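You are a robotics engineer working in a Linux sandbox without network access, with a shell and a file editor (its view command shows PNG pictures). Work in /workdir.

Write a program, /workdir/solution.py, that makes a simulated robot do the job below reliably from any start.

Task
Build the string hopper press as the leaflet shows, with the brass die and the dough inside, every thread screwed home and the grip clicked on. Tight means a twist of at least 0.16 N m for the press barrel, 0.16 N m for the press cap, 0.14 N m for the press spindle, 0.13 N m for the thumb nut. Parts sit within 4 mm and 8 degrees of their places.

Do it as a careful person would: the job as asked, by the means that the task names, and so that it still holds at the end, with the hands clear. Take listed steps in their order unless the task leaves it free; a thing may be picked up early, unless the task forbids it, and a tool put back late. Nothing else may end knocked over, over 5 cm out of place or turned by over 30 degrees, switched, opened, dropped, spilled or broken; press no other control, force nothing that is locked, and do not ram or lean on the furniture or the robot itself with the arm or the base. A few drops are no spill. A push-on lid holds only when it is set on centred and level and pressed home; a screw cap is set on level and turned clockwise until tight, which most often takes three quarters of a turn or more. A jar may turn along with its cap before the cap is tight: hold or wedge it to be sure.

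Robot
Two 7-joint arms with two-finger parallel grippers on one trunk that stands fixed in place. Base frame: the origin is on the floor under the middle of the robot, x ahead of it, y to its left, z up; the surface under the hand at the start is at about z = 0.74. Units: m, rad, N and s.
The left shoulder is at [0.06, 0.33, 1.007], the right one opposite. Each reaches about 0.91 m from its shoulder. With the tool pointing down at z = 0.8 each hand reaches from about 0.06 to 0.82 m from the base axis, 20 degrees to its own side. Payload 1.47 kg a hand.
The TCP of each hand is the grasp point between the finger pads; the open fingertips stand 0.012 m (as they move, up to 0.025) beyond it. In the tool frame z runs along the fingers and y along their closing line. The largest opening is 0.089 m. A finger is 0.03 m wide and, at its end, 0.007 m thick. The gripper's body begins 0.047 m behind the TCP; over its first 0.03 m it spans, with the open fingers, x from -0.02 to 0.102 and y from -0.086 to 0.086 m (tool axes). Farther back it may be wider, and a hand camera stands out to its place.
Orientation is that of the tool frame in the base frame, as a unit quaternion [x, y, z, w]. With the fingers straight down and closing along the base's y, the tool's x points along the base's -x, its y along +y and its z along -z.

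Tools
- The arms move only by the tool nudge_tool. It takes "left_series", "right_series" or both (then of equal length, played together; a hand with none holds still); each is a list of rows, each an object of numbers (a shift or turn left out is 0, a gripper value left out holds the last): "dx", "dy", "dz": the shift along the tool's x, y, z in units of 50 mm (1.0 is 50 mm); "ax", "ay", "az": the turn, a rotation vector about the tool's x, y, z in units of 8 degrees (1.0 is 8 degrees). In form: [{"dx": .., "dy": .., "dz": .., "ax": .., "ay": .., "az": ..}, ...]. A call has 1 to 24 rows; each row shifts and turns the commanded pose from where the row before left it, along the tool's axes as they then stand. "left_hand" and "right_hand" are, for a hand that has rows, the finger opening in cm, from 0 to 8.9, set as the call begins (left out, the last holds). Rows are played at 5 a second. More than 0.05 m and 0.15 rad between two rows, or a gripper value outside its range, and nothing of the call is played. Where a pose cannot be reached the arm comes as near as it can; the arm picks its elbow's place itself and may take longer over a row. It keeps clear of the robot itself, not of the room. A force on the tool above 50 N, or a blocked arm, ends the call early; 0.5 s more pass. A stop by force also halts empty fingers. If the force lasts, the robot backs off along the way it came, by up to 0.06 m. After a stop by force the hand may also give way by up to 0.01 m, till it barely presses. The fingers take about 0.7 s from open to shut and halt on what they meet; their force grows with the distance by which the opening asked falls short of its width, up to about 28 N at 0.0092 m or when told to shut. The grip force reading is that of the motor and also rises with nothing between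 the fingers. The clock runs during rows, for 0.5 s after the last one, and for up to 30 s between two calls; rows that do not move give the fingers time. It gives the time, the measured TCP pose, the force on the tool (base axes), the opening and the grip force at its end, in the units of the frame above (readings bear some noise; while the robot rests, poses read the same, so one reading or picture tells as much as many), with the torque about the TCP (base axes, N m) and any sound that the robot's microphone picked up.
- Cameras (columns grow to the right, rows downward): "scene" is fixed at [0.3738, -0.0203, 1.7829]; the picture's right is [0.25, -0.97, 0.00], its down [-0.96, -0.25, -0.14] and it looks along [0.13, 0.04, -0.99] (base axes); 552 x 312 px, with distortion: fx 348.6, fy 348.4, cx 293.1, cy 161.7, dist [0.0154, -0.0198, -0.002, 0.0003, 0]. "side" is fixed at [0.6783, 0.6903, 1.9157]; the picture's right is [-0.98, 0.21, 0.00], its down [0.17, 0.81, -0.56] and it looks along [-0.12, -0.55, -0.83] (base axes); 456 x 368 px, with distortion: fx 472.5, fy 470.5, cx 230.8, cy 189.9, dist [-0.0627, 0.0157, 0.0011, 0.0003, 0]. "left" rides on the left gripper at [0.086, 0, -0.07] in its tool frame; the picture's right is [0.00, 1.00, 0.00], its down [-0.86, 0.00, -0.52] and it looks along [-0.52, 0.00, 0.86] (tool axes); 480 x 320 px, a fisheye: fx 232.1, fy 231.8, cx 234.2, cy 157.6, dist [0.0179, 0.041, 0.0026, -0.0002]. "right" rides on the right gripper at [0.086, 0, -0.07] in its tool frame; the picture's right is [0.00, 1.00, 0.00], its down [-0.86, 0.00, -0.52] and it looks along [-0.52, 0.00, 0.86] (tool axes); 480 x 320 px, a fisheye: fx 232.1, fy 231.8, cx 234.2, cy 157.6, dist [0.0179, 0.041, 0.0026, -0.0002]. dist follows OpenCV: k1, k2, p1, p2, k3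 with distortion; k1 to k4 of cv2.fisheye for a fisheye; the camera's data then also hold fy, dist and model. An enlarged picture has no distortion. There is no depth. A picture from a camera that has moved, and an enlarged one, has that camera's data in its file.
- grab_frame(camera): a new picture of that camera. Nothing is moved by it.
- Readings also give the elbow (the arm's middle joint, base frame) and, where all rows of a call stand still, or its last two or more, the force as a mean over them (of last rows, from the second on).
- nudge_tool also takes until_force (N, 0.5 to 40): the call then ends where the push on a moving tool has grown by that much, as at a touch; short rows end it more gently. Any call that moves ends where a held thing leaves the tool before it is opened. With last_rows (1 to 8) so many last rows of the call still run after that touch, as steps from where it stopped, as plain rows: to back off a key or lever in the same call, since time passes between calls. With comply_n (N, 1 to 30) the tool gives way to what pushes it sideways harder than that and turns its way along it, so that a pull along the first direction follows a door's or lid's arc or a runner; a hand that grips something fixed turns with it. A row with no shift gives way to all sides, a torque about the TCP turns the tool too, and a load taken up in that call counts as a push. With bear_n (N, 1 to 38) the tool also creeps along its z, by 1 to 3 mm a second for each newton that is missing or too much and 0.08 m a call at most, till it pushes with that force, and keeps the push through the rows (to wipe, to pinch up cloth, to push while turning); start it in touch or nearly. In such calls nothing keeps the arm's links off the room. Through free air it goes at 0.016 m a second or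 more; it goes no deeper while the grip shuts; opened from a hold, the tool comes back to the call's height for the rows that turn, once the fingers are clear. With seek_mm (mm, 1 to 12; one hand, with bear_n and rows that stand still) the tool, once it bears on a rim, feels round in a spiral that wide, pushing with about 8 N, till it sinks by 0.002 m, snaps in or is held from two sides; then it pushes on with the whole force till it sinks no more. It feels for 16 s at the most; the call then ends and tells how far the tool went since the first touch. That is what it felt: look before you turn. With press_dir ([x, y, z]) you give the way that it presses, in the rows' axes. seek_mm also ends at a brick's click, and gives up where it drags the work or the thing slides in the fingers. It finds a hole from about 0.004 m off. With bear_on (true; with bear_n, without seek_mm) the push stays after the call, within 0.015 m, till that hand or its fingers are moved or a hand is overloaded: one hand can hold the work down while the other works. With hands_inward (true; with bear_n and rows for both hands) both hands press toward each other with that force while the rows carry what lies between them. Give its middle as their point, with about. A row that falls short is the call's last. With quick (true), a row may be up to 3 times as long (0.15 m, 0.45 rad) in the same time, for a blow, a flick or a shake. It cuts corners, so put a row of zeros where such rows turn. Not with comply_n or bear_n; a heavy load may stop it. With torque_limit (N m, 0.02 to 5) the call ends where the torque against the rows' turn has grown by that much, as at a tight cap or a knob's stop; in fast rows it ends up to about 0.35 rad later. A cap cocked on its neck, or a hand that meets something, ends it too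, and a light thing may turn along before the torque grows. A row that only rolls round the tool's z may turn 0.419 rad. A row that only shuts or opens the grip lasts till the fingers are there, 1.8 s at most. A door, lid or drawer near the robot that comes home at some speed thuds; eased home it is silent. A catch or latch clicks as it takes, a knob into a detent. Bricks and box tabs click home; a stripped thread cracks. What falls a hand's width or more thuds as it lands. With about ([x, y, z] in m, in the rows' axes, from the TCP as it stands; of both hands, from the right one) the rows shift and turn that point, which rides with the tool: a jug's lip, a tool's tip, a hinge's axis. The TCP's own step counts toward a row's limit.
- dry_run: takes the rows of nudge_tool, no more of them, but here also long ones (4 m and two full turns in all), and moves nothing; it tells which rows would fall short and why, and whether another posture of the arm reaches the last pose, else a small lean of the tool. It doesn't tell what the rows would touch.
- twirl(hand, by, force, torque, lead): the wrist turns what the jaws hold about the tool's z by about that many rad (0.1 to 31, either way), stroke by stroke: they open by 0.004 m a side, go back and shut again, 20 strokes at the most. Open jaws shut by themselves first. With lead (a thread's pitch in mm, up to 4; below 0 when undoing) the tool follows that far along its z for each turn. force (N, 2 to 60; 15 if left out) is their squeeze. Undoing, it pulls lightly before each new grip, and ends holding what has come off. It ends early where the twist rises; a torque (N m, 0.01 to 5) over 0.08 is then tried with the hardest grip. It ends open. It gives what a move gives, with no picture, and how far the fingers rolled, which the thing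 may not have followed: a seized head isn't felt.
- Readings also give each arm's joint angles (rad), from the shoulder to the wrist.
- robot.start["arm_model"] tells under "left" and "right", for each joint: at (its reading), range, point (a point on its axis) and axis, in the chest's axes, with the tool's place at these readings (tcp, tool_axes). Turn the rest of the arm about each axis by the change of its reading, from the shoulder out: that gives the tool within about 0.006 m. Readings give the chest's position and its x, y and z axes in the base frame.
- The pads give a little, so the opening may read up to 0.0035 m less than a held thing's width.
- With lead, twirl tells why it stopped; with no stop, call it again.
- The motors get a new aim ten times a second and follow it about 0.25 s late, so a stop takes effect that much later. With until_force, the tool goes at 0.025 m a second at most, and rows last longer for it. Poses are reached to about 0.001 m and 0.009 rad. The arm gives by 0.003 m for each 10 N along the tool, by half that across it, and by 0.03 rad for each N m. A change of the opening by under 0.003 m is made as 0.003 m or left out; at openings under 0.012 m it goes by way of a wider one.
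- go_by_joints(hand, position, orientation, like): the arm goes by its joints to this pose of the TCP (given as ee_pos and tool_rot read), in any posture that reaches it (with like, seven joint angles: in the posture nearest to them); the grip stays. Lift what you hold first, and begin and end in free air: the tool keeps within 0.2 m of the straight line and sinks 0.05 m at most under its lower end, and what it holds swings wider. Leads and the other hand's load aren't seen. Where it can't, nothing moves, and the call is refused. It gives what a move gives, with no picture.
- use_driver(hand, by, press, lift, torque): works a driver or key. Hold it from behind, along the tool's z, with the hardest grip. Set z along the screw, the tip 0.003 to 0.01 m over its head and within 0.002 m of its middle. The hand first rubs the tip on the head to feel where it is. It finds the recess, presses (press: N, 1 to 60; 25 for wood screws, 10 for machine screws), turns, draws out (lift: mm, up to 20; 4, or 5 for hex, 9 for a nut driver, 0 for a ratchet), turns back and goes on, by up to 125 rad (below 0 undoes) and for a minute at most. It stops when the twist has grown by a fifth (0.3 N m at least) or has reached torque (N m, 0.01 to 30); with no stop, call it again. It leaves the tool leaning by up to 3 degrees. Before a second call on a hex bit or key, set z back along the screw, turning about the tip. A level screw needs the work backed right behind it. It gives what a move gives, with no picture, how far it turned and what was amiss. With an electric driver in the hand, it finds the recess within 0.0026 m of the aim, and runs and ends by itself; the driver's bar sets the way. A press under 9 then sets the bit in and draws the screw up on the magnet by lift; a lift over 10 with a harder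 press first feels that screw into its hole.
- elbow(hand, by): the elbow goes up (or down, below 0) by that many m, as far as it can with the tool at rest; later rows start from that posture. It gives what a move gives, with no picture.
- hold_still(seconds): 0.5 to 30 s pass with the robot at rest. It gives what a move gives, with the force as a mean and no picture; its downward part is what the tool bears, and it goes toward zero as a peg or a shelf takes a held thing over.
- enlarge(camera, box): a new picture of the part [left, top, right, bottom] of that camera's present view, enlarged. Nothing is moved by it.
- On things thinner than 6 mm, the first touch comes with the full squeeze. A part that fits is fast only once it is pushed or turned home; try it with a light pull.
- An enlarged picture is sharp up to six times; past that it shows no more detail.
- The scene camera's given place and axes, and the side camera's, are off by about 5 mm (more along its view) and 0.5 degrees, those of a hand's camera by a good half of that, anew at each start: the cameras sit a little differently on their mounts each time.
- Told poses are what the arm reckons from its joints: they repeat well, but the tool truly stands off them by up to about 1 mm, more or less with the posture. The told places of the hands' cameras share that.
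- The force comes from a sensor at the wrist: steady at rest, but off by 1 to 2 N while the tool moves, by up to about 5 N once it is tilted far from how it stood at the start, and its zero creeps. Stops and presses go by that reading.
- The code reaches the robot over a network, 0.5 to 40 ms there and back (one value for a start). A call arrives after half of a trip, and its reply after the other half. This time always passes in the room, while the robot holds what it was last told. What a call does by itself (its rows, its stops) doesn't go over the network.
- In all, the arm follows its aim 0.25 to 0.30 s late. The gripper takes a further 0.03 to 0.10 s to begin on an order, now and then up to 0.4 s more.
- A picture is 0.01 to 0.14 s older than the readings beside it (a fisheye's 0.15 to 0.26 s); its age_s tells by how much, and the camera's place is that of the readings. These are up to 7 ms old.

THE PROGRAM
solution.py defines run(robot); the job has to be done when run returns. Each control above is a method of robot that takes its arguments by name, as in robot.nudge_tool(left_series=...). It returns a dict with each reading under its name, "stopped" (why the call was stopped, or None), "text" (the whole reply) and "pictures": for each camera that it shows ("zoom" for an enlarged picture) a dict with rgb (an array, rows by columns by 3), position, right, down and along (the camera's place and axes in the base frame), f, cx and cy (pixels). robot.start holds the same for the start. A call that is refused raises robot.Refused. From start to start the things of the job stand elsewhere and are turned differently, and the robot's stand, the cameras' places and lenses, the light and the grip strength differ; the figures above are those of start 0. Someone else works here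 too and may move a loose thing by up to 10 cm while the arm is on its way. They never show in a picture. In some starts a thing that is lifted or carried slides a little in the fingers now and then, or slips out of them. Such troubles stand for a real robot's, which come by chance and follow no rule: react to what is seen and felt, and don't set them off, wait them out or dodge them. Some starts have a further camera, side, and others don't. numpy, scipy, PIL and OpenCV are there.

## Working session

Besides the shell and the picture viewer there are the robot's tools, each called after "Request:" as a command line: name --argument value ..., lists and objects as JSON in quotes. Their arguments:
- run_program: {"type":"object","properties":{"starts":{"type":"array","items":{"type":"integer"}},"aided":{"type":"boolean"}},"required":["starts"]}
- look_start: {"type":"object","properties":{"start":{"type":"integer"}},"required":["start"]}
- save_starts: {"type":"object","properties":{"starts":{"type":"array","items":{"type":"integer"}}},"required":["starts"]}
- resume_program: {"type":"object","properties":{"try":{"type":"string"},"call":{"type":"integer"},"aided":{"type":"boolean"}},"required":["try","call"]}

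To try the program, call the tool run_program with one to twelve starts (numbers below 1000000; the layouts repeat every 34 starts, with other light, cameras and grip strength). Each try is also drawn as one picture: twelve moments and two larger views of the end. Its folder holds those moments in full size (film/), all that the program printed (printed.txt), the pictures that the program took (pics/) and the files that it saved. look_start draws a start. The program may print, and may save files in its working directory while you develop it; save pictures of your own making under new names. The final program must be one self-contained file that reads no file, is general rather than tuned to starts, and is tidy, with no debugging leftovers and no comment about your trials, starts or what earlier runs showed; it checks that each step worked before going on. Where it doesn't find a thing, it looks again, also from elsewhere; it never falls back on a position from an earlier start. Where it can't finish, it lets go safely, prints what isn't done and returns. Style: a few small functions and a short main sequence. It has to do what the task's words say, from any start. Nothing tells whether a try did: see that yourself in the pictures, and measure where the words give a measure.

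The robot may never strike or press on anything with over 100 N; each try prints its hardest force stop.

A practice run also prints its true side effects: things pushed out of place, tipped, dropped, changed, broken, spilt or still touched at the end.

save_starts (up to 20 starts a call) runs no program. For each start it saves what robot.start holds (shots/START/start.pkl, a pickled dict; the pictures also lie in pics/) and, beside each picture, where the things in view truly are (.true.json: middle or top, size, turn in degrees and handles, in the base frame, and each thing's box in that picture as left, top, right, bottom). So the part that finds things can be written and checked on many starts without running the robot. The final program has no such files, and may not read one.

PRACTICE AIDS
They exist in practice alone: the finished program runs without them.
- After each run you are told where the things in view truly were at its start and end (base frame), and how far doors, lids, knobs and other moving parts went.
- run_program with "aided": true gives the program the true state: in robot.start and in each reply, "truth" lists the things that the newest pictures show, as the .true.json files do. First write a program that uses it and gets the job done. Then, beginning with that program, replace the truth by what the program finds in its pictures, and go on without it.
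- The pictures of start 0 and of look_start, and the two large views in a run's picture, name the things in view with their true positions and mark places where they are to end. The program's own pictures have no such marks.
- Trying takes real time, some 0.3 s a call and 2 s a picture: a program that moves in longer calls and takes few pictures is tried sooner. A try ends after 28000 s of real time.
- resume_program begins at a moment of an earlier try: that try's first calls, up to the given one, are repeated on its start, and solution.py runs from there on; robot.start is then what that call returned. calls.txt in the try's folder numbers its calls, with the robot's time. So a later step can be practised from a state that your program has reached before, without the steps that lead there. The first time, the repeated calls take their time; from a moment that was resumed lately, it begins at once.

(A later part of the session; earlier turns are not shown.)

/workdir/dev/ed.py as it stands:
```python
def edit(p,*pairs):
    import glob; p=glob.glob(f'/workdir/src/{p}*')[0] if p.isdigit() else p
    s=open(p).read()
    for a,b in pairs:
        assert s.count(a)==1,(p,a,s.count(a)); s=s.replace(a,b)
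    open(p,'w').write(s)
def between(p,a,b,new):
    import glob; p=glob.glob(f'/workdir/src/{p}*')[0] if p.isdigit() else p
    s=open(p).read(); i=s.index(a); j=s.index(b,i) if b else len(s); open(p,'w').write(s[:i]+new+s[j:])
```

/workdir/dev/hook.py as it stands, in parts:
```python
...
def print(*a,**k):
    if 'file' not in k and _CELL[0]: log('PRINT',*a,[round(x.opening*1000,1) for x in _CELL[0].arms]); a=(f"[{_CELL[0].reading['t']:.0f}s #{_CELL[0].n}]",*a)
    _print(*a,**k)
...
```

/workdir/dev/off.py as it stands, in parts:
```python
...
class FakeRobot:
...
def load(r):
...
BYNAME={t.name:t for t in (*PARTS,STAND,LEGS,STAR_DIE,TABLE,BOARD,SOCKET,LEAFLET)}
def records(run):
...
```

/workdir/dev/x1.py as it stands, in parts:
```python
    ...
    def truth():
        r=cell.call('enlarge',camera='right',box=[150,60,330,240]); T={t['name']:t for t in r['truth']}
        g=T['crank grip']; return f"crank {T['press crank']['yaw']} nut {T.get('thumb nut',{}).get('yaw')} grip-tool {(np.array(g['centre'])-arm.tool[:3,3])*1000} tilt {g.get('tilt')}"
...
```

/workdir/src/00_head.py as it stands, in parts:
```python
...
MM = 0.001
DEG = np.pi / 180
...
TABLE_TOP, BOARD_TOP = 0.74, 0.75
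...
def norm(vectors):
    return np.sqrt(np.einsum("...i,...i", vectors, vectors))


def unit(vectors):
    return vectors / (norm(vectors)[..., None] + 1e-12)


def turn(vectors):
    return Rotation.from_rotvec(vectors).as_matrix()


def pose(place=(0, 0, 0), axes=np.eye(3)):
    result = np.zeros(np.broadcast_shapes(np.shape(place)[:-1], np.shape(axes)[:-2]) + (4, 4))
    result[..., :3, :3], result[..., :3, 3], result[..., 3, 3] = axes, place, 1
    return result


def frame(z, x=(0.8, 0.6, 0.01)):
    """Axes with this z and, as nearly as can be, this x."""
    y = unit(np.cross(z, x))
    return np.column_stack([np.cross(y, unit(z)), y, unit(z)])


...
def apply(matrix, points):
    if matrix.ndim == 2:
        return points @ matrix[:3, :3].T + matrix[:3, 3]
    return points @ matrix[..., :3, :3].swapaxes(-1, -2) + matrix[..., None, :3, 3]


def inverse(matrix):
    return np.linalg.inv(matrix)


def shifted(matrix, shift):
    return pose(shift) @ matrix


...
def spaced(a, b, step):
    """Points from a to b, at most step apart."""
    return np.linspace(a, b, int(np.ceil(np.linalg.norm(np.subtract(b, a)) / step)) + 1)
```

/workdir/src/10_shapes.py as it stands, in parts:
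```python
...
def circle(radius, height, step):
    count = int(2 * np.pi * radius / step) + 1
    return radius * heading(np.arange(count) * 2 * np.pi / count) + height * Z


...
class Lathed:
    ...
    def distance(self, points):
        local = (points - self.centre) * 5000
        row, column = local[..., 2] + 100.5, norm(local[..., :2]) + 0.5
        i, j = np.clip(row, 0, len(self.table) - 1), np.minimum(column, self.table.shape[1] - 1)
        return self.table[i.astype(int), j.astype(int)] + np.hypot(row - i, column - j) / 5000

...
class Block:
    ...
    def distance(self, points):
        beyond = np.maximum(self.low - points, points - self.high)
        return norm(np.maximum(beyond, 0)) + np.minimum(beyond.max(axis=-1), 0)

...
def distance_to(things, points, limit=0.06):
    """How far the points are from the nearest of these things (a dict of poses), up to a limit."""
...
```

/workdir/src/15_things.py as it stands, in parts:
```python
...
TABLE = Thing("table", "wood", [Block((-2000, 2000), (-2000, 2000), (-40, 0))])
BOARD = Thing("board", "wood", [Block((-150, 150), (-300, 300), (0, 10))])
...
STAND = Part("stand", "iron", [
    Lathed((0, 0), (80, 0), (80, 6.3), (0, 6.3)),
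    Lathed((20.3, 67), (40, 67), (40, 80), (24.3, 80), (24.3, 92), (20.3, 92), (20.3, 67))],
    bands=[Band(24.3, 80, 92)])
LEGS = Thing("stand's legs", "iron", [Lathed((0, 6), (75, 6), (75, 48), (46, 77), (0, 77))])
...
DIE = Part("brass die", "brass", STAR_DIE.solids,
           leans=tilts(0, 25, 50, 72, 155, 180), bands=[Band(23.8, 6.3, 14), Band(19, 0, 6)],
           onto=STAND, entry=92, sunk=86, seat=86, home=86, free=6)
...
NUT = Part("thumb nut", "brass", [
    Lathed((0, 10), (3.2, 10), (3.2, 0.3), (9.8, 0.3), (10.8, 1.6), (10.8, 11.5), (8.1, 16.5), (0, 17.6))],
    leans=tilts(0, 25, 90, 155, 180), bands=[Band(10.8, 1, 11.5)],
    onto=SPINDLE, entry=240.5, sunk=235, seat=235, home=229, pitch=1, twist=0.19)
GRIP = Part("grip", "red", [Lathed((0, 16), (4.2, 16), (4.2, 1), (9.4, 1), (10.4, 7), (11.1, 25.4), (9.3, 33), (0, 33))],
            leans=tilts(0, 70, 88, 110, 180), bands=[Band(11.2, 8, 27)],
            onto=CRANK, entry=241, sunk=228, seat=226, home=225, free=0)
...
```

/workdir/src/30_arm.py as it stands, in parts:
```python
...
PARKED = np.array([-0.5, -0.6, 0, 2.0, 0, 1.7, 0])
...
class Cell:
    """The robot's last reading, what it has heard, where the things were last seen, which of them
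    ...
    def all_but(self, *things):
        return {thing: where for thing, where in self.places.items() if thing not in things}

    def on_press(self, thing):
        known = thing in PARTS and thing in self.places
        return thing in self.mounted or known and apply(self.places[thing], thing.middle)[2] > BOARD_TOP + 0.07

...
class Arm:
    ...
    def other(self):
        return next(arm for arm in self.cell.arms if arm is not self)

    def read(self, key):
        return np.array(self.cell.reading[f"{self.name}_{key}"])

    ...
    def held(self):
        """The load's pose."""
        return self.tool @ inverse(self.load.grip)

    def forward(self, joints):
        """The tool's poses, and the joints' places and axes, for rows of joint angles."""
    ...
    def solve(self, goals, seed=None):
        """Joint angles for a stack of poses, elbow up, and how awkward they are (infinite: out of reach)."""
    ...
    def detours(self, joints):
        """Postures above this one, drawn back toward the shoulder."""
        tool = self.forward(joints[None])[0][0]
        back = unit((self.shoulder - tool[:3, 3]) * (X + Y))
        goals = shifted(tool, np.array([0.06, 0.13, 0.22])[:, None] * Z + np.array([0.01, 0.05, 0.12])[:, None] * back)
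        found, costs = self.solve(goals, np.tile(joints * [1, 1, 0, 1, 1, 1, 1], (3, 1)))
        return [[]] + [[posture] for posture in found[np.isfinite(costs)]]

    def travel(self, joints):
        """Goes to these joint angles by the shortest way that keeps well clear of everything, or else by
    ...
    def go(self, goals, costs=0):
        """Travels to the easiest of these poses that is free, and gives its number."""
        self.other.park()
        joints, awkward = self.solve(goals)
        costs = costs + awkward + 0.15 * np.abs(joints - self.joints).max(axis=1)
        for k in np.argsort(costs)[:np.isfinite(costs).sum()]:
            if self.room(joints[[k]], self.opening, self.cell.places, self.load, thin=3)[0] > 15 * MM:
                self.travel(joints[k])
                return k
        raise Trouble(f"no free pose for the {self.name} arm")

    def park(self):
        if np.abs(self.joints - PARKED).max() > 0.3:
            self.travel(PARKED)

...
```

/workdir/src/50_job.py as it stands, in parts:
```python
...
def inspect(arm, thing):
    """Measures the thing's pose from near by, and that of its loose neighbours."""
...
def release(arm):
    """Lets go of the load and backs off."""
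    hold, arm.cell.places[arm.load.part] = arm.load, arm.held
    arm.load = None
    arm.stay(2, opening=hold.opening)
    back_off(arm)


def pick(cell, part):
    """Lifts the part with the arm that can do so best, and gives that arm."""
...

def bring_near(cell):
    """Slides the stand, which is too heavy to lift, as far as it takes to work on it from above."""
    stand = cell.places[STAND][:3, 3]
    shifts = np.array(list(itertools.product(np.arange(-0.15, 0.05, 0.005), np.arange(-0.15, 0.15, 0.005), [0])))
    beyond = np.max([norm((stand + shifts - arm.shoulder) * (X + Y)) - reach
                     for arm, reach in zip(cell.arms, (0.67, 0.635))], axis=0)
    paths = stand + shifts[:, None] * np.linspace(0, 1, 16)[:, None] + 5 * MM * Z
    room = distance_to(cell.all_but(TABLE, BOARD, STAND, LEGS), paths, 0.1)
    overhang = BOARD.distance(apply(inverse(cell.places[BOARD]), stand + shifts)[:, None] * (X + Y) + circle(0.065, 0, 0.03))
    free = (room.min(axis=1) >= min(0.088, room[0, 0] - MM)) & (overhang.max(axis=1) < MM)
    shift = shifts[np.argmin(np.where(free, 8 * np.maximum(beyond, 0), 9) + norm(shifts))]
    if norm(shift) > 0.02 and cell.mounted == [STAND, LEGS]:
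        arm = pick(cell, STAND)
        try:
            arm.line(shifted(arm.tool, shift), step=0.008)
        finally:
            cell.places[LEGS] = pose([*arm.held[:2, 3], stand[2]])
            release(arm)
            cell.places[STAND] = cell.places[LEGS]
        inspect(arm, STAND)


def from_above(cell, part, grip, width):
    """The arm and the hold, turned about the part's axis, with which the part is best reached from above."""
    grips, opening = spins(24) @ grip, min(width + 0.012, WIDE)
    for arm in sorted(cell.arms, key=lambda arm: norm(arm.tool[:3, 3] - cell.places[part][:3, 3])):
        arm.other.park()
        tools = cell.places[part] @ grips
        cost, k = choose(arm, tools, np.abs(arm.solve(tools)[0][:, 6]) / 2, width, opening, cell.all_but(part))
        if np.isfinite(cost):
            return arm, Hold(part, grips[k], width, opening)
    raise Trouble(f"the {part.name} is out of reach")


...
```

```bash
cd /workdir && grep -n -A40 "#357\] mount thumb nut" runs/035_start29/log.txt | cut -c1-220; sed -n 360,420p runs/035_start29/calls.txt | cut -c1-330
```

```text
137:[801s #357] mount thumb nut
138-[812s #365]   seen thumb nut [0.84, 0.52, 0.56, 0.72, 0.74, 0.54, 0.51, 0.84, 0.84, 0.84, 0.51, 0.52, 0.5] [ 518.4 -110.9  749.2] tilt 0.3 yaw 117 moved [-0.4 -0.1 -1.1] ERR [ 0.4  1.1 -0.8]
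139-[812s #365] plan_hold right thumb nut cost 1.9 w 22/34 lean 0 slant 0 tip [0.  0.  4.2] cpu 7
140-[812s #365] plan_seat right None cpu 0
141-[812s #365] PRINT Trouble: no free way for the right arm [88.1, 87.7]
142-[812s #365] clear_hands
143-[827s #368] survey
144-[840s #378] recognise b nut 0.94 [ 0.7  1.1 -0.5]; grip 0.82 [0.6 2.7 1.7]; r die 0.93  FOUND ['thumb nut', 'star die', 'grip'] cpu 2
145-[840s #378] mount thumb nut
146-[846s #382] PRINT Trouble: no free way for the right arm [88.1, 87.7]
147-[846s #382] clear_hands
148-[852s #384] survey
149-[864s #394] recognise b nut 0.94 [ 1.   1.2 -0.2]; grip 0.84 [0.6 3.3 2.3]; r die 0.93  FOUND ['thumb nut', 'star die', 'grip'] cpu 2
150-[864s #394] mount thumb nut
151-[870s #397] PRINT Trouble: no free way for the right arm [88.1, 87.7]
152-[870s #397] clear_hands
153-[876s #399] survey
154-[886s #409] recognise b nut 0.94 [ 0.8  1.2 -0. ]; grip 0.86 [0.6 3.1 1.6]; r die 0.93  FOUND ['thumb nut', 'star die', 'grip'] cpu 2
155-[886s #409] mount thumb nut
156-[896s #416]   seen thumb nut [0.84, 0.69, 0.51, 0.43, 0.55, 0.74, 0.52, 0.83, 0.83, 0.83, 0.52, 0.52, 0.52] [ 518.3 -111.2  749. ] tilt 0.3 yaw 112 moved [-0.6 -0.5 -1. ] ERR [ 0.3  0.8 -1. ]
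157-[896s #416] plan_hold right thumb nut cost 2.0 w 22/34 lean 0 slant 0 tip [0.  0.  4.2] cpu 4
158-[896s #416] plan_seat right None cpu 0
159-[896s #416] PRINT Trouble: no free way for the right arm [88.1, 87.7]
160-[896s #416] clear_hands
161-[910s #419] survey
162-[921s #429] recognise b nut 0.94 [ 0.9  1.  -0. ]; grip 0.85 [0.7 3.1 2.1]; r die 0.93  FOUND ['thumb nut', 'star die', 'grip'] cpu 2
163-[921s #429] mount thumb nut
164-[929s #435]   seen thumb nut [0.83, 0.74, 0.54, 0.52, 0.56, 0.61, 0.53, 0.82, 0.83, 0.83, 0.54, 0.51, 0.52] [ 517.8 -110.7  748.8] tilt 0.1 yaw 2 moved [-1.2  0.3 -1.2] ERR [-0.2  1.3 -1.3]
165-[929s #435] plan_hold right thumb nut cost 2.0 w 22/34 lean 0 slant 0 tip [ 0.  -0.   4.2] cpu 5
166-[929s #435] plan_seat right None cpu 0
167-[939s #436] plan_hold left thumb nut cost 1.9 w 22/34 lean 0 slant 0 tip [ 0.  -0.   4.2] cpu 5
168-[939s #436] plan_seat left [607.7  18.2 984.3] tilt 0.0 yaw 150 cpu 0
169-[950s #441]   fit approach thumb nut 0.73 moved [ 0.2 -0.9 -0. ] turned [-0.  0. -0.] ERR [-0.   0.4 -1.3]
170-[954s #444] grasp left w 21.5 f 27.6 cpu 0
171-[956s #445] plan_seat left [607.7  18.2 984.3] tilt 0.0 yaw 0 cpu 0
172-[956s #445] set_on left
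173-[960s #450]   fit measure_load thumb nut 0.72 moved [-0.   0.4  0.3] turned [-1.   0.3  0. ] ERR [ 0.7  0.  -0.8] truth tilt 0
174-[960s #451]   fit measure_press spindle 0.63 moved [-0.5 -1.3 -0. ] turned [0. 0. 0.] ERR [ 0.2 -0.1 -0.8]
175-[967s #455]   stop nudge_tool stopped in row 9 (left hand): the force on the tool changed 
176-[972s #456]   stop nudge_tool stopped in row 3 (left hand): it sank and bears again, or is held from two sides; the commanded pose is now the measured one
177-[972s #456]   seek ['the left tool went since the first touch: [-0.0004, 0.0001, -0.0001]']
360 808.9 s go_by_joints
361 810.8 s go_by_joints
362 811.6 s nudge_tool
363 811.6 s enlarge
364 823.5 s nudge_tool
365 824.6 s go_by_joints
366 827.2 s go_by_joints
367 829.2 s go_by_joints
368 830.0 s nudge_tool
369 830.0 s enlarge
370 832.1 s go_by_joints
371 834.6 s go_by_joints
372 836.2 s nudge_tool
373 836.2 s enlarge
374 838.3 s go_by_joints
375 839.9 s nudge_tool
376 839.9 s enlarge
377 843.8 s go_by_joints
378 844.8 s go_by_joints
379 845.5 s nudge_tool
380 845.6 s enlarge
381 848.9 s nudge_tool
382 851.8 s go_by_joints
383 853.9 s go_by_joints
384 854.6 s nudge_tool
385 854.6 s enlarge
386 856.7 s go_by_joints
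387 859.2 s go_by_joints
388 860.8 s nudge_tool
389 860.8 s enlarge
390 862.9 s go_by_joints
391 864.5 s nudge_tool
392 864.5 s enlarge
393 869.4 s go_by_joints
394 870.1 s nudge_tool
395 870.2 s enlarge
396 873.6 s nudge_tool
397 876.4 s go_by_joints
398 878.4 s go_by_joints
399 879.2 s nudge_tool
400 879.2 s enlarge
401 881.2 s go_by_joints
402 883.1 s go_by_joints
403 883.9 s nudge_tool
404 883.9 s enlarge
405 885.2 s go_by_joints
406 886.0 s nudge_tool
407 886.0 s enlarge
408 890.7 s go_by_joints
409 891.4 s nudge_tool
410 891.5 s enlarge
411 893.7 s go_by_joints
412 895.7 s go_by_joints
413 896.5 s nudge_tool
414 896.5 s enlarge
415 906.4 s nudge_tool
416 907.4 s go_by_joints
417 910.0 s go_by_joints
418 912.0 s go_by_joints
419 912.8 s nudge_tool
420 912.8 s enlarge
```

```bash
cd /workdir && cat dev/t_plan.py | head -60; cat dev/t9.py; cat dev/ed.py
```

```text
import sys; sys.path.insert(0,'/workdir/dev')
from off import *
np.set_printoptions(precision=0)
import resource
ALL=pickle.load(open('dev/fits.pkl','rb'))
for r in [x for x in RUNS if x[-2:] in sys.argv[1:]]:
    V,T,P,lenses=prepared(r); cell=Cell(FakeRobot(int(r[-2:])%34)); cell.places=P
    for a in cell.arms:
        cell.reading[a.name+'_joint angles']=PARKED; t=a.forward(PARKED[None])[0][0]; cell.reading[a.name+'_ee_pos']=t[:3,3]; cell.reading[a.name+'_tool_rot']=Rotation.from_matrix(t[:3,:3]).as_quat()
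    for part in PARTS: P[part]=ALL[r[-2:],part.name][0]
    P[STAR_DIE]=pose([*T['steel star die']['centre'][:2],BOARD_TOP])
    print('--',r[-2:],[ (k.name,k.solids[0].low*1000,k.solids[0].high*1000) for k in P if k.name=='napkin'])
    for part in (STAND,*PARTS):
        arm=cell.arms_for(P[part][:3,3])[0]; t=time.time()
        if part is DOUGH and P[part][:3, 2] @ (unit(arm.shoulder - P[part][:3, 3]) * (X + Y) / 2 + Z) < 0: P[part]=flipped(part,P[part])
        cost,h=plan_hold(arm,part); s=f"{part.name[-5:]:6}{arm.name[0]} t{angle_between(P[part][:3,2],Z)/DEG:.0f} "
        if h:
            g=h.grip; w=P[part]@g
            s+=f"cost {cost:.1f} w {h.width*1000:.0f}/{h.opening*1000:.0f} lean {angle_between(w[:3,2],-Z)/DEG:.0f} slant {angle_between(g[:3,2],-Z)/DEG:.0f} tip {apply(g,fingertip(h.width)*Z)*1000} {time.time()-t:.0f}s"
            if part is not STAND:
                P.pop(part); arm.load=h; t=time.time(); q=plan_seat(arm,h)
                s+=' seat' if q is not None else f' REST {angle_between(plan_rest(arm)[:3,2],Z)/DEG:.0f}'; arm.load=None
        print(s,flush=True)
        if part is STAND: P[STAND]=P[LEGS]=pose([min(P[STAND][0,3],max(0.6,P[BOARD][0,3]-0.085)),P[STAND][1,3]/2-0.01,0.75])
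        else: P[part]=seats(cell,part)[0][2 if part is CRANK else 0]@pose((part.home-part.sunk)*MM*Z)
print(resource.getrusage(0).ru_maxrss//1000,'MB')
import sys; sys.path.insert(0,'/workdir/dev')
from off import *
cell=Cell(FakeRobot(20)); arm=cell.arms[0]
for run in sorted(glob.glob('/workdir/runs/03[01]_start*')):
  for r in records(run.split('/')[-1]):
    if r['tag']!='measure_load' or r['thing'] is not BARREL: continue
    v=r['views'][0]; part=r['thing']; tool=v.hand[1]; grip=inverse(r['where'])@tool; cell.places=dict(r['places']); cell.places.pop(part,None)
    entry=pose(seat(cell,part,part.entry)[:3,3],frame(Z,r['where'][:3,0])); out=[]
    for rng,w,a in ((0.08,5,25),(0.105,8,30)):
        steps=np.arange(-(rng-0.005),rng,0.025)
        shifts=np.array(list(itertools.product(steps,steps,(0.03,0.06))))
        tools=shifted(entry@grip,shifts)
        rim=apply(inverse(tools),entry[:3,3]+circle(part.bands[0].radius*MM+0.004,-0.005,0.01))
        in_hand={v.hand[0]:np.eye(4),part:inverse(grip)}
        ang=angle_between(rim.mean(axis=1)-arm.camera[:3,3],arm.camera[:3,2]); h=hidden(rim,arm.camera[:3,3],in_hand,3*MM)
        c=w*h+(ang/(a*DEG))**4+norm(shifts)/0.05+arm.solve(tools)[1]; k=c.argmin()
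        out.append(f"shift {(shifts[k]*1000).round()} hidden {h[k]:.2f} ang {ang[k]/DEG:.0f} cost {c[k]:.1f}")
    print(run[-7:],f"lean {angle_between(tool[:3,2],-Z)/DEG:.0f}",*out,sep=' | ')
def edit(p,*pairs):
    import glob; p=glob.glob(f'/workdir/src/{p}*')[0] if p.isdigit() else p
    s=open(p).read()
    for a,b in pairs:
        assert s.count(a)==1,(p,a,s.count(a)); s=s.replace(a,b)
    open(p,'w').write(s)
def between(p,a,b,new):
    import glob; p=glob.glob(f'/workdir/src/{p}*')[0] if p.isdigit() else p
    s=open(p).read(); i=s.index(a); j=s.index(b,i) if b else len(s); open(p,'w').write(s[:i]+new+s[j:])
```

```bash
cd /workdir && export OMP_NUM_THREADS=1 OPENBLAS_NUM_THREADS=1 && cat > dev/t10.py <<'EOF'
import sys; sys.path.insert(0,'/workdir/dev')
from off import *
cell=Cell(FakeRobot(29)); 
def setj(a,j):
    cell.reading[a.name+'_joint angles']=j; t=a.forward(j[None])[0][0]; cell.reading[a.name+'_ee_pos']=t[:3,3]; cell.reading[a.name+'_tool_rot']=Rotation.from_matrix(t[:3,:3]).as_quat()
for a in cell.arms: setj(a,PARKED)
arm=cell.arms[1]
for r in records('035_start29'):
    if r['tag']=='inspect' and r['thing'] is NUT and r['n']<440:
        cell.places=dict(r['places'])
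        for v in r['views']:
            tool=v.hand[1]; j,aw=arm.solve(tool[None]); setj(arm,j[0])
            print(r['n'],tool[:3,3],'z',tool[:3,2],'x',tool[:3,0],'j',j[0],'room',arm.room(j,0.088,cell.places,thin=3))
            for up in arm.detours(arm.joints):
                route=np.array([arm.joints,*up,PARKED]); path=np.vstack([spaced(a,b,0.04) for a,b in zip(route,route[1:])])
                room=arm.room(path,0.088,cell.places,None,thin=3); k=room.argmin()
                print('    ',len(up),len(path),k,room.min().round(4),[t.name for t,w in cell.places.items() if arm.room(path[[k]],0.088,{t:w},thin=3)[0]<0.012])
EOF
timeout 300 python3 dev/t10.py
```

```text
365 [ 0.5184 -0.1582  0.8815] z [ 0.0062  0.12   -0.9928] x [ 0.0145 -0.9927 -0.1199] j [0.318  0.1408 0.     2.1443 0.154  0.8188 1.7718] room [0.025]
     0 58 0 0.025 []
     1 63 0 0.025 []
     1 67 0 0.025 []
     1 74 0 0.025 []
365 [ 0.4864 -0.0186  0.8467] z [ 0.4506 -0.7282 -0.5165] x [ 0.7436 -0.014   0.6685] j [ 0.9905  0.6745  0.      1.6572 -0.8936  1.4769  1.7467] room [0.0165]
     0 72 3 -0.0016 ['crank']
     1 75 2 0.0006 ['crank']
     1 78 2 0.004 ['crank']
     1 84 2 0.005 ['crank']
416 [ 0.5188 -0.1583  0.8815] z [ 0.0106  0.1158 -0.9932] x [ 0.0119 -0.9932 -0.1157] j [0.3197 0.1399 0.     2.1461 0.1471 0.8143 1.7807] room [0.025]
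     0 59 0 0.025 []
     1 64 0 0.025 []
     1 67 0 0.025 []
     1 74 0 0.025 []
416 [ 0.4861 -0.0182  0.8459] z [ 0.4475 -0.7311 -0.515 ] x [ 0.7418 -0.0182  0.6704] j [ 0.9914  0.6803  0.      1.6504 -0.8909  1.4822  1.751 ] room [0.017]
     0 72 3 -0.0016 ['crank']
     1 75 2 0.0008 ['crank']
     1 78 2 0.0042 ['crank']
     1 85 2 0.0052 ['crank']
435 [ 0.54   -0.1538  0.8809] z [-0.0133  0.1333 -0.991 ] x [ 0.565  -0.8167 -0.1174] j [0.3048 0.2171 0.     2.0412 0.1734 0.8632 1.1631] room [0.025]
     0 48 0 0.025 []
     1 51 0 0.025 []
     1 54 0 0.025 []
     1 60 0 0.025 []
435 [ 0.4495 -0.0335  0.8385] z [ 0.6864 -0.5948 -0.4184] x [0.5459 0.0414 0.8368] j [ 1.0773  0.5105  0.      2.0296 -1.146   1.3364  2.1385] room [0.025]
     0 80 0 0.025 []
     1 83 0 0.025 []
     1 87 0 0.025 []
     1 96 0 0.025 []
```

```bash
cd /workdir && cat dev/truth.py | head -30; python3 - <<'EOF'
import sys; sys.path.insert(0,'/workdir/dev')
from truth import truth
import numpy as np, json, glob
f=glob.glob('/workdir/shots/0/pics/*scene.true.json')[0]
d=json.load(open(f)); 
for t in (d if isinstance(d,list) else d.get('things',d)): print(t)
EOF
grep -h "seen stand" runs/03[015]_start*/log.txt | cut -c1-140
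```

```text
import json,glob
def truth(s):
    d={}
    for f in glob.glob(f'/workdir/shots/{s}/pics/*.true.json'):
        for t in json.load(open(f))['things']:
            if 'size' in t: d.setdefault(t['name'],t)
    return d
if __name__=='__main__':
    T=[truth(s) for s in range(34)]
    names=sorted({n for t in T for n in t})
    for n in names:
        if n in('beech board','brass die','crank grip'): continue
        print(n, {tuple(t[n]['size']) for t in T if n in t})
        print('  '+' | '.join(f"{s}:{t[n]['centre'][0]:.2f},{t[n]['centre'][1]:.2f},{t[n]['centre'][2]:.3f} y{t[n]['yaw']:.0f} t{t[n]['tilt']}" for s,t in enumerate(T) if n in t))
{'name': 'press stand', 'centre': [0.606, 0.022, 0.796], 'size': [0.16, 0.16, 0.092], 'yaw': -90.0, 'tilt': 0, 'foot_top_z': [0.75, 0.842], 'box': [274, 106, 327, 159]}
{'name': 'brass die', 'centre': [0.503, 0.175, 0.757], 'size': [0.048, 0.048, 0.014], 'yaw': -94.0, 'tilt': 0, 'foot_top_z': [0.75, 0.764], 'box': [240, 144, 250, 155]}
{'name': 'rice dough roll', 'centre': [0.602, 0.266, 0.772], 'size': [0.04, 0.04, 0.044], 'yaw': -152.0, 'tilt': 0, 'foot_top_z': [0.75, 0.794], 'box': [214, 103, 229, 119]}
{'name': 'press piston', 'centre': [0.6, 0.162, 0.76], 'size': [0.041, 0.041, 0.02], 'yaw': 90.0, 'tilt': 0, 'foot_top_z': [0.75, 0.77], 'box': [249, 116, 262, 130]}
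{'name': 'press crank', 'centre': [0.481, -0.166, 0.762], 'size': [0.078, 0.021, 0.024], 'yaw': 147.0, 'tilt': 0, 'foot_top_z': [0.75, 0.774], 'box': [340, 178, 361, 198]}
{'name': 'press barrel', 'centre': [0.713, 0.184, 0.777], 'size': [0.058, 0.058, 0.085], 'yaw': -131.0, 'tilt': 94, 'foot_top_z': [0.745, 0.809], 'box': [242, 66, 272, 100]}
{'name': 'press cap', 'centre': [0.602, -0.153, 0.767], 'size': [0.058, 0.058, 0.034], 'yaw': 40.0, 'tilt': 0, 'foot_top_z': [0.75, 0.784], 'box': [347, 138, 366, 158]}
{'name': 'press spindle', 'centre': [0.724, -0.165, 0.762], 'size': [0.025, 0.025, 0.076], 'yaw': -84.0, 'tilt': 80, 'foot_top_z': [0.743, 0.781], 'box': [358, 106, 382, 115]}
{'name': 'thumb nut', 'centre': [0.744, -0.244, 0.759], 'size': [0.022, 0.021, 0.018], 'yaw': 27.0, 'tilt': 0, 'foot_top_z': [0.75, 0.768], 'box': [392, 108, 400, 116]}
{'name': 'crank grip', 'centre': [0.545, -0.259, 0.761], 'size': [0.023, 0.023, 0.034], 'yaw': -31.0, 'tilt': 88, 'foot_top_z': [0.749, 0.773], 'box': [380, 169, 392, 181]}
{'name': 'steel star die', 'centre': [0.514, 0.256, 0.757], 'size': [0.048, 0.048, 0.014], 'yaw': 90.0, 'tilt': 0, 'foot_top_z': [0.75, 0.764]}
{'name': 'beech board', 'centre': [0.606, 0.022, 0.757], 'size': [0.6, 0.3, 0.034], 'yaw': -90.0, 'tilt': 0, 'foot_top_z': [0.74, 0.774], 'box': [204, 65, 406, 205]}
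[118s #69]   seen stand [1.05] [604.4  12.6 749.7] tilt 0.0 yaw 1 moved [ 0.2  1.  -0. ] ERR [ 0.4  0.6 -0.3]
[110s #69]   seen stand [0.94] [583.1  53.5 749.5] tilt 0.0 yaw -1 moved [ 3.6  1.5 -0.6] ERR [ 0.1  0.5 -0.5]
[98s #60]   seen stand [1.03] [624.7 -41.2 749.6] tilt 0.0 yaw -0 moved [ 0.9  0.1 -0.1] ERR [-0.3 -0.2 -0.4]
[95s #59]   seen stand [1.06] [628.3 -45.5 749.3] tilt 0.0 yaw 0 moved [ 3.5 -0.5  0. ] ERR [-0.7 -0.5 -0.7]
[90s #58]   seen stand [0.94] [597.9  15.8 749.5] tilt 0.0 yaw -1 moved [ 0.1 -1.  -0.3] ERR [-0.1 -0.2 -0.5]
[95s #58]   seen stand [1.06] [594.2  23.9 749.5] tilt 0.0 yaw -1 moved [-0.1 -0.3  0.1] ERR [ 0.2  0.9 -0.5]
[596s #278]   seen stand [0.87] [613.7 -62.8 749.7] tilt 0.0 yaw 0 moved [-1.   0.2 -0.4] ERR [-0.3  0.2 -0.3]
[94s #62]   seen stand [1.01] [624.  -13.8 749.8] tilt 0.0 yaw 0 moved [-0.2 -1.1  0.3] ERR [ 0.   0.2 -0.2]
[94s #60]   seen stand [1.05] [621.  -45.7 749.9] tilt 0.0 yaw -1 moved [-0.3 -0.5  0.2] ERR [ 0.   0.3 -0.1]
[90s #58]   seen stand [1.04] [595.8  24.6 749.6] tilt 0.0 yaw -0 moved [ 0.  -0.7 -0.3] ERR [ 0.8 -0.4 -0.4]
[91s #58]   seen stand [1.0] [583.   56.9 750. ] tilt 0.0 yaw 1 moved [ 0.6 -1.   0.2] ERR [-0.  -0.1  0. ]
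[94s #58]   seen stand [1.04] [602.9  22.2 749.1] tilt 0.0 yaw -1 moved [ 0.1 -0.9 -0.4] ERR [-0.1  0.2 -0.9]
[95s #60]   seen stand [1.03] [590.2  37.7 749.7] tilt 0.0 yaw -0 moved [-0.5 -1.  -0. ] ERR [ 0.2 -0.3 -0.3]
[120s #69]   seen stand [1.01] [604.6  17.7 749.5] tilt 0.0 yaw 1 moved [-0.5  2.2 -0.2] ERR [-0.4 -0.3 -0.5]
[162s #84]   seen stand [1.02] [584.9  59.1 750.2] tilt 0.0 yaw 1 moved [ 0.4 -0.6 -0.1] ERR [-0.1  0.1  0.2]
[92s #58]   seen stand [1.02] [602.   22.5 750.2] tilt 0.0 yaw -0 moved [ 2.9 -0.1  0.1] ERR [0.  0.5 0.2]
[93s #58]   seen stand [1.08] [606.5  17.6 749.2] tilt 0.0 yaw 0 moved [ 2.2 -0.4 -0.2] ERR [-0.5  0.6 -0.8]
[112s #70]   seen stand [1.05] [632.6  24.5 749.5] tilt 0.0 yaw -2 moved [-0.8  0.4 -0.5] ERR [ 0.6 -0.5 -0.5]
[153s #88]   seen stand [0.99] [610.5  17.  749.5] tilt 0.0 yaw 4 moved [5.4 5.  0. ] ERR [ 0.5  0.  -0.5]
[192s #98]   seen stand [1.02] [625.8  -9.3 749.9] tilt 0.0 yaw -1 moved [ 6.6  7.  -0.1] ERR [-0.2  0.7 -0.1]
[125s #71]   seen stand [0.95] [633.4 -40.7 749.7] tilt 0.0 yaw 1 moved [-0.5  1.5  0.3] ERR [-0.6  0.3 -0.3]
```

```bash
cd /workdir && export OMP_NUM_THREADS=1 OPENBLAS_NUM_THREADS=1 && cat > dev/t11.py <<'EOF'
import sys; sys.path.insert(0,'/workdir/dev')
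from off import *
np.set_printoptions(precision=3)
for n in (0,9,29):
    cell=Cell(FakeRobot(n)); print(n,[a.shoulder for a in cell.arms])
    for z in (0.985,1.04):
      for lean in (0,5):
        out=[]
        for a in cell.arms:
            rs=np.arange(0.55,0.75,0.005); d=unit(np.array([0.6,0,0])-a.shoulder*(X+Y))
            ax=turn(np.cross(d,Z)*lean*DEG)@frame(-Z,X)
            tools=pose(a.shoulder*(X+Y)+rs[:,None]*d+z*Z,ax)
            out.append(rs[np.isfinite(a.solve(tools)[1])].max())
        print('  z',z,'lean',lean,np.array(out))
for s in range(34):
    T=truth(s); print(s,T['press stand']['centre'][:2],T['beech board']['centre'][:2],T['beech board']['yaw'],end=' | ' if s%3!=2 else '\n')
EOF
timeout 300 python3 dev/t11.py
```

```text
0 [array([0.06 , 0.33 , 1.007]), array([ 0.06 , -0.33 ,  1.007])]
  z 0.985 lean 0 [0.68 0.68]
  z 0.985 lean 5 [0.705 0.705]
  z 1.04 lean 0 [0.66 0.66]
  z 1.04 lean 5 [0.685 0.685]
9 [array([0.06 , 0.33 , 1.007]), array([ 0.06 , -0.33 ,  1.007])]
  z 0.985 lean 0 [0.68 0.68]
  z 0.985 lean 5 [0.705 0.705]
  z 1.04 lean 0 [0.66 0.66]
  z 1.04 lean 5 [0.685 0.685]
29 [array([0.06 , 0.33 , 1.007]), array([ 0.06 , -0.33 ,  1.007])]
  z 0.985 lean 0 [0.68 0.68]
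  z 0.985 lean 5 [0.705 0.705]
  z 1.04 lean 0 [0.66 0.66]
  z 1.04 lean 5 [0.685 0.685]
0 [0.606, 0.022] [0.606, 0.022] -90.0 | 1 [0.609, 0.005] [0.609, 0.005] -91.0 | Traceback (most recent call last):
  File "/workdir/dev/t11.py", line 16, in <module>
    T=truth(s); print(s,T['press stand']['centre'][:2],T['beech board']['centre'][:2],T['beech board']['yaw'],end=' | ' if s%3!=2 else '\n')
                                                       ~^^^^^^^^^^^^^^^
KeyError: 'beech board'
```

```bash
cd /workdir && export OMP_NUM_THREADS=1 OPENBLAS_NUM_THREADS=1 && python3 - <<'EOF'
import sys; sys.path.insert(0,'dev')
from ed import *
between('50','def bring_near(cell):','def from_above','''def bring_near(cell):
    """Slides the stand, which is too heavy to lift, as far as it takes to work on it from above."""
    for _ in range(3):
        shift, height = plan_slide(cell), cell.places[STAND][2, 3]
        if not shift.any():
            return
        arm = pick(cell, STAND)
        try:
            arm.line(shifted(arm.tool, shift), step=0.008)
        finally:
            cell.places[LEGS] = pose([*arm.held[:2, 3], height])
            release(arm)
            cell.places[STAND] = cell.places[LEGS]
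        inspect(arm, STAND)


''')
edit('50',('''    bring_near(cell)
    if part is GRIP:''','''    if part is DIE and not cell.on_press(DIE):
        bring_near(cell)
    if part is GRIP:'''))
s=open('src/40_plan.py').read()
s+='''

def plan_slide(cell):
    """The shift on the board that brings the stand best into reach: of one arm at least, and above all of
    the right one. It is zero if there is little to gain."""
    stand = cell.places[STAND][:3, 3]
    shifts = np.array(list(itertools.product(range(-30, 11), range(-30, 31), [0]))) * 5 * MM
    spots = (stand + shifts) * (X + Y)
    left, right = (norm(spots - arm.shoulder * (X + Y)) for arm in cell.arms)
    beyond = np.maximum([left - 0.66, right - 0.625, np.minimum(left, right) - 0.625], 0)
    costs = np.dot([4, 6, 16], beyond) + norm(shifts) + 0.2 * shifts.any(axis=1)
    paths = stand + shifts[:, None] * np.linspace(0, 1, 16)[:, None] + 5 * MM * Z
    room = distance_to(cell.all_but(TABLE, BOARD, STAND, LEGS), paths, 0.1)
    feet = apply(inverse(cell.places[BOARD]), spots + TABLE_TOP * Z)[:, None] + circle(0.065, 0.005, 0.03)
    free = (room.min(axis=1) >= min(0.088, room[0, 0] - MM)) & (BOARD.distance(feet).max(axis=1) < MM)
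    return shifts[np.argmin(np.where(free | ~shifts.any(axis=1), costs, np.inf))]
'''
open('src/40_plan.py','w').write(s)
EOF
cat > dev/t12.py <<'EOF'
import sys; sys.path.insert(0,'/workdir/dev')
from off import *
np.set_printoptions(precision=0)
cell=Cell(FakeRobot(0)); seen=set()
for run in sorted(glob.glob('/workdir/runs/0[23]*_start*/rec.pkl'))[::-1]:
    n=int(run.split('start')[1].split('/')[0])%34
    if n in seen: continue
    R=[r for r in pickle.load(open(run,'rb')) if r['tag'] in('approach','inspect') and 'stand' in r['places'] and len(r['places'])>14]
    if not R: continue
    seen.add(n); cell.places={BYNAME[k]:w for k,w in R[0]['places'].items() if k in BYNAME}
    s0=cell.places[STAND][:3,3].copy(); sh=plan_slide(cell); s=s0+sh
    line=f"{n:2} {s0[:2]*1000} -> {s[:2]*1000} reach {np.array([norm((s-a.shoulder)[:2]) for a in cell.arms])*1000}"
    if sh.any():
        cell.places[STAND]=pose(s-0.009*unit(sh)); s2=plan_slide(cell); line+=f" again {s2[:2]*1000}"
    print(line)
EOF
timeout 300 python3 dev/t12.py
```

```text
17 [713. -46.] -> [628. -71.] reach [696. 624.] again [0. 0.]
 9 [663.   3.] -> [603. -22.] reach [647. 624.] again [0. 0.]
 7 [688.  48.] -> [588.   3.] reach [620. 624.] again [0. 0.]
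29 [663.  53.] -> [588.   3.] reach [621. 624.] again [0. 0.]
27 [613.   3.] -> [598. -12.] reach [637. 625.] again [0. 0.]
26 [612.  25.] -> [587.   5.] reach [620. 625.] again [0. 0.]
18 [663. 103.] -> [578.  48.] reach [590. 641.] again [0. 0.]
23 [663.  53.] -> [588.   3.] reach [621. 624.] again [0. 0.]
20 [613.  53.] -> [568.  33.] reach [589. 625.] again [0. 0.]
19 [663.  54.] -> [583.   9.] reach [614. 623.] again [0. 0.]
15 [606.  33.] -> [606.  33.] reach [621. 655.]
14 [672. -47.] -> [607. -37.] reach [658. 620.] again [0. 0.]
13 [641.   2.] -> [601. -18.] reach [644. 624.] again [0. 0.]
33 [615. -63.] -> [615. -63.] reach [680. 615.]
32 [663.  54.] -> [583.   9.] reach [614. 623.] again [0. 0.]
30 [643.  36.] -> [583.  11.] reach [613. 624.] again [0. 0.]
28 [663. -47.] -> [608. -37.] reach [660. 621.] again [0. 0.]
25 [663. -46.] -> [608. -36.] reach [659. 622.] again [0. 0.]
22 [607.  62.] -> [562.  42.] reach [578. 625.] again [0. 0.]
12 [679.  45.] -> [594.  -5.] reach [630. 625.] again [0. 0.]
24 [602.   0.] -> [602.   0.] reach [634. 634.]
21 [603.  -6.] -> [603.  -6.] reach [638. 632.]
16 [613. -48.] -> [613. -48.] reach [670. 621.]
11 [713. -97.] -> [628. -72.] reach [696. 624.] again [0. 0.]
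10 [664.  53.] -> [589.   3.] reach [622. 625.] again [0. 0.]
 5 [626. -10.] -> [601. -20.] reach [644. 623.] again [0. 0.]
31 [655.  10.] -> [605. -25.] reach [651. 625.] again [0. 0.]
 1 [609.   8.] -> [594.  -7.] reach [632. 624.] again [0. 0.]
 0 [608.  22.] -> [608.  22.] reach [628. 651.]
 8 [665.   3.] -> [605. -27.] reach [652. 623.] again [0. 0.]
 4 [613. 116.] -> [533.  76.] reach [536. 623.] again [0. 0.]
 2 [656. -13.] -> [606. -28.] reach [653. 624.] again [0. 0.]
 3 [659.  11.] -> [599. -14.] reach [639. 625.] again [0. 0.]
```

```bash
cd /workdir && export OMP_NUM_THREADS=1 OPENBLAS_NUM_THREADS=1 && python3 - <<'EOF'
import sys; sys.path.insert(0,'dev')
from ed import *
edit('40',('+ 0.2 * shifts.any(axis=1)','+ 0.09 * shifts.any(axis=1)'))
edit('50',('''    if part is DIE and not cell.on_press(DIE):''','''    if part is DIE:'''),
 ('arm.line(shifted(arm.tool, shift), step=0.008)','arm.line(shifted(arm.tool, shift + 3 * MM * unit(shift)), step=0.008)'))
edit('30',('''        """Postures above this one, drawn back toward the shoulder."""''','''        """No detour, or one by a posture above this one, drawn back toward the shoulder."""'''),
('''        goals = shifted(tool, np.array([0.06, 0.13, 0.22])[:, None] * Z + np.array([0.01, 0.05, 0.12])[:, None] * back)
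        found, costs = self.solve(goals, np.tile(joints * [1, 1, 0, 1, 1, 1, 1], (3, 1)))
''','''        goals = shifted(tool, np.array([(0.06, 0.01), (0.13, 0.05), (0.22, 0.12), (0.03, 0.12)]) @ [Z, back])
        found, costs = self.solve(goals, np.tile(joints * [1, 1, 0, 1, 1, 1, 1], (len(goals), 1)))
'''),
('''        """Travels to the easiest of these poses that is free, and gives its number."""
        self.other.park()
        joints, awkward = self.solve(goals)
''','''        """Travels to the easiest of these poses that is free and lies under nothing."""
        self.other.park()
        joints, awkward = self.solve(goals)
        raised = self.solve(shifted(goals, 0.03 * Z), joints)[0]
'''),
('''            if self.room(joints[[k]], self.opening, self.cell.places, self.load, thin=3)[0] > 15 * MM:
                self.travel(joints[k])
                return k
''','''            room = self.room(np.array([joints[k], raised[k]]), self.opening, self.cell.places, self.load, thin=3)
            if room.min() > 15 * MM:
                return self.travel(joints[k])
'''))
EOF
timeout 300 python3 dev/t12.py | awk '{print}' | cut -c1-90 | paste - - | column -t -s$'\t'; timeout 100 python3 dev/t10.py | sed -n 7,12p
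```

```text
365 [ 0.4864 -0.0186  0.8467] z [ 0.4506 -0.7282 -0.5165] x [ 0.7436 -0.014   0.6685] j [ 0.9905  0.6745  0.      1.6572 -0.8936  1.4769  1.7467] room [0.0165]
     0 72 3 -0.0016 ['crank']
     1 75 2 0.0006 ['crank']
     1 78 2 0.004 ['crank']
     1 84 2 0.005 ['crank']
     1 87 1 0.0162 []bash: column: command not found
```

```bash
cd /workdir && export OMP_NUM_THREADS=1 OPENBLAS_NUM_THREADS=1 && timeout 300 python3 dev/t12.py | cut -c1-70 | paste - - ; sh dev/build.sh dev/hook.py; cat dev/build.sh
```

```text
17 [713. -46.] -> [628. -71.] reach [696. 624.] again [ -5. -10.]	 9 [663.   3.] -> [603. -22.] reach [647. 624.] again [-10.   0.]
 7 [688.  48.] -> [588.   3.] reach [620. 624.] again [0. 0.]	29 [663.  53.] -> [588.   3.] reach [621. 624.] again [0. 0.]
27 [613.   3.] -> [598. -12.] reach [637. 625.] again [-10.  -5.]	26 [612.  25.] -> [587.   5.] reach [620. 625.] again [0. 0.]
18 [663. 103.] -> [578.  48.] reach [590. 641.] again [0. 0.]	23 [663.  53.] -> [588.   3.] reach [621. 624.] again [0. 0.]
20 [613.  53.] -> [568.  33.] reach [589. 625.] again [0. 0.]	19 [663.  54.] -> [583.   9.] reach [614. 623.] again [0. 0.]
15 [606.  33.] -> [576.  23.] reach [600. 625.] again [0. 0.]	14 [672. -47.] -> [607. -37.] reach [658. 620.] again [0. 0.]
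13 [641.   2.] -> [601. -18.] reach [644. 624.] again [-10.   0.]	33 [615. -63.] -> [615. -63.] reach [680. 615.]
32 [663.  54.] -> [583.   9.] reach [614. 623.] again [0. 0.]	30 [643.  36.] -> [583.  11.] reach [613. 624.] again [0. 0.]
28 [663. -47.] -> [608. -37.] reach [660. 621.] again [-10.   0.]	25 [663. -46.] -> [608. -36.] reach [659. 622.] again [-10.   0.]
22 [607.  62.] -> [562.  42.] reach [578. 625.] again [0. 0.]	12 [679.  45.] -> [594.  -5.] reach [630. 625.] again [-10.  -5.]
24 [602.   0.] -> [592.  -5.] reach [629. 623.] again [-10.   0.]	21 [603.  -6.] -> [598. -11.] reach [637. 625.] again [-10.  -5.]
16 [613. -48.] -> [613. -48.] reach [670. 621.]	11 [713. -97.] -> [628. -72.] reach [696. 624.] again [-5. -5.]
10 [664.  53.] -> [589.   3.] reach [622. 625.] again [0. 0.]	 5 [626. -10.] -> [601. -20.] reach [644. 623.] again [-10.   0.]
31 [655.  10.] -> [605. -25.] reach [651. 625.] again [-10.  -5.]	 1 [609.   8.] -> [594.  -7.] reach [632. 624.] again [-10.   0.]
 0 [608.  22.] -> [583.  12.] reach [612. 625.] again [0. 0.]	 8 [665.   3.] -> [605. -27.] reach [652. 623.] again [-10.   0.]
 4 [613. 116.] -> [533.  76.] reach [536. 623.] again [0. 0.]	 2 [656. -13.] -> [606. -28.] reach [653. 624.] again [-10.   0.]
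 3 [659.  11.] -> [599. -14.] reach [639. 625.] again [-10.   0.]	
#!/bin/sh
# usage: build.sh [extra dev files...]
cd /workdir; cat src/[0-9]*.py "$@" > solution.py; python -m py_compile solution.py
```

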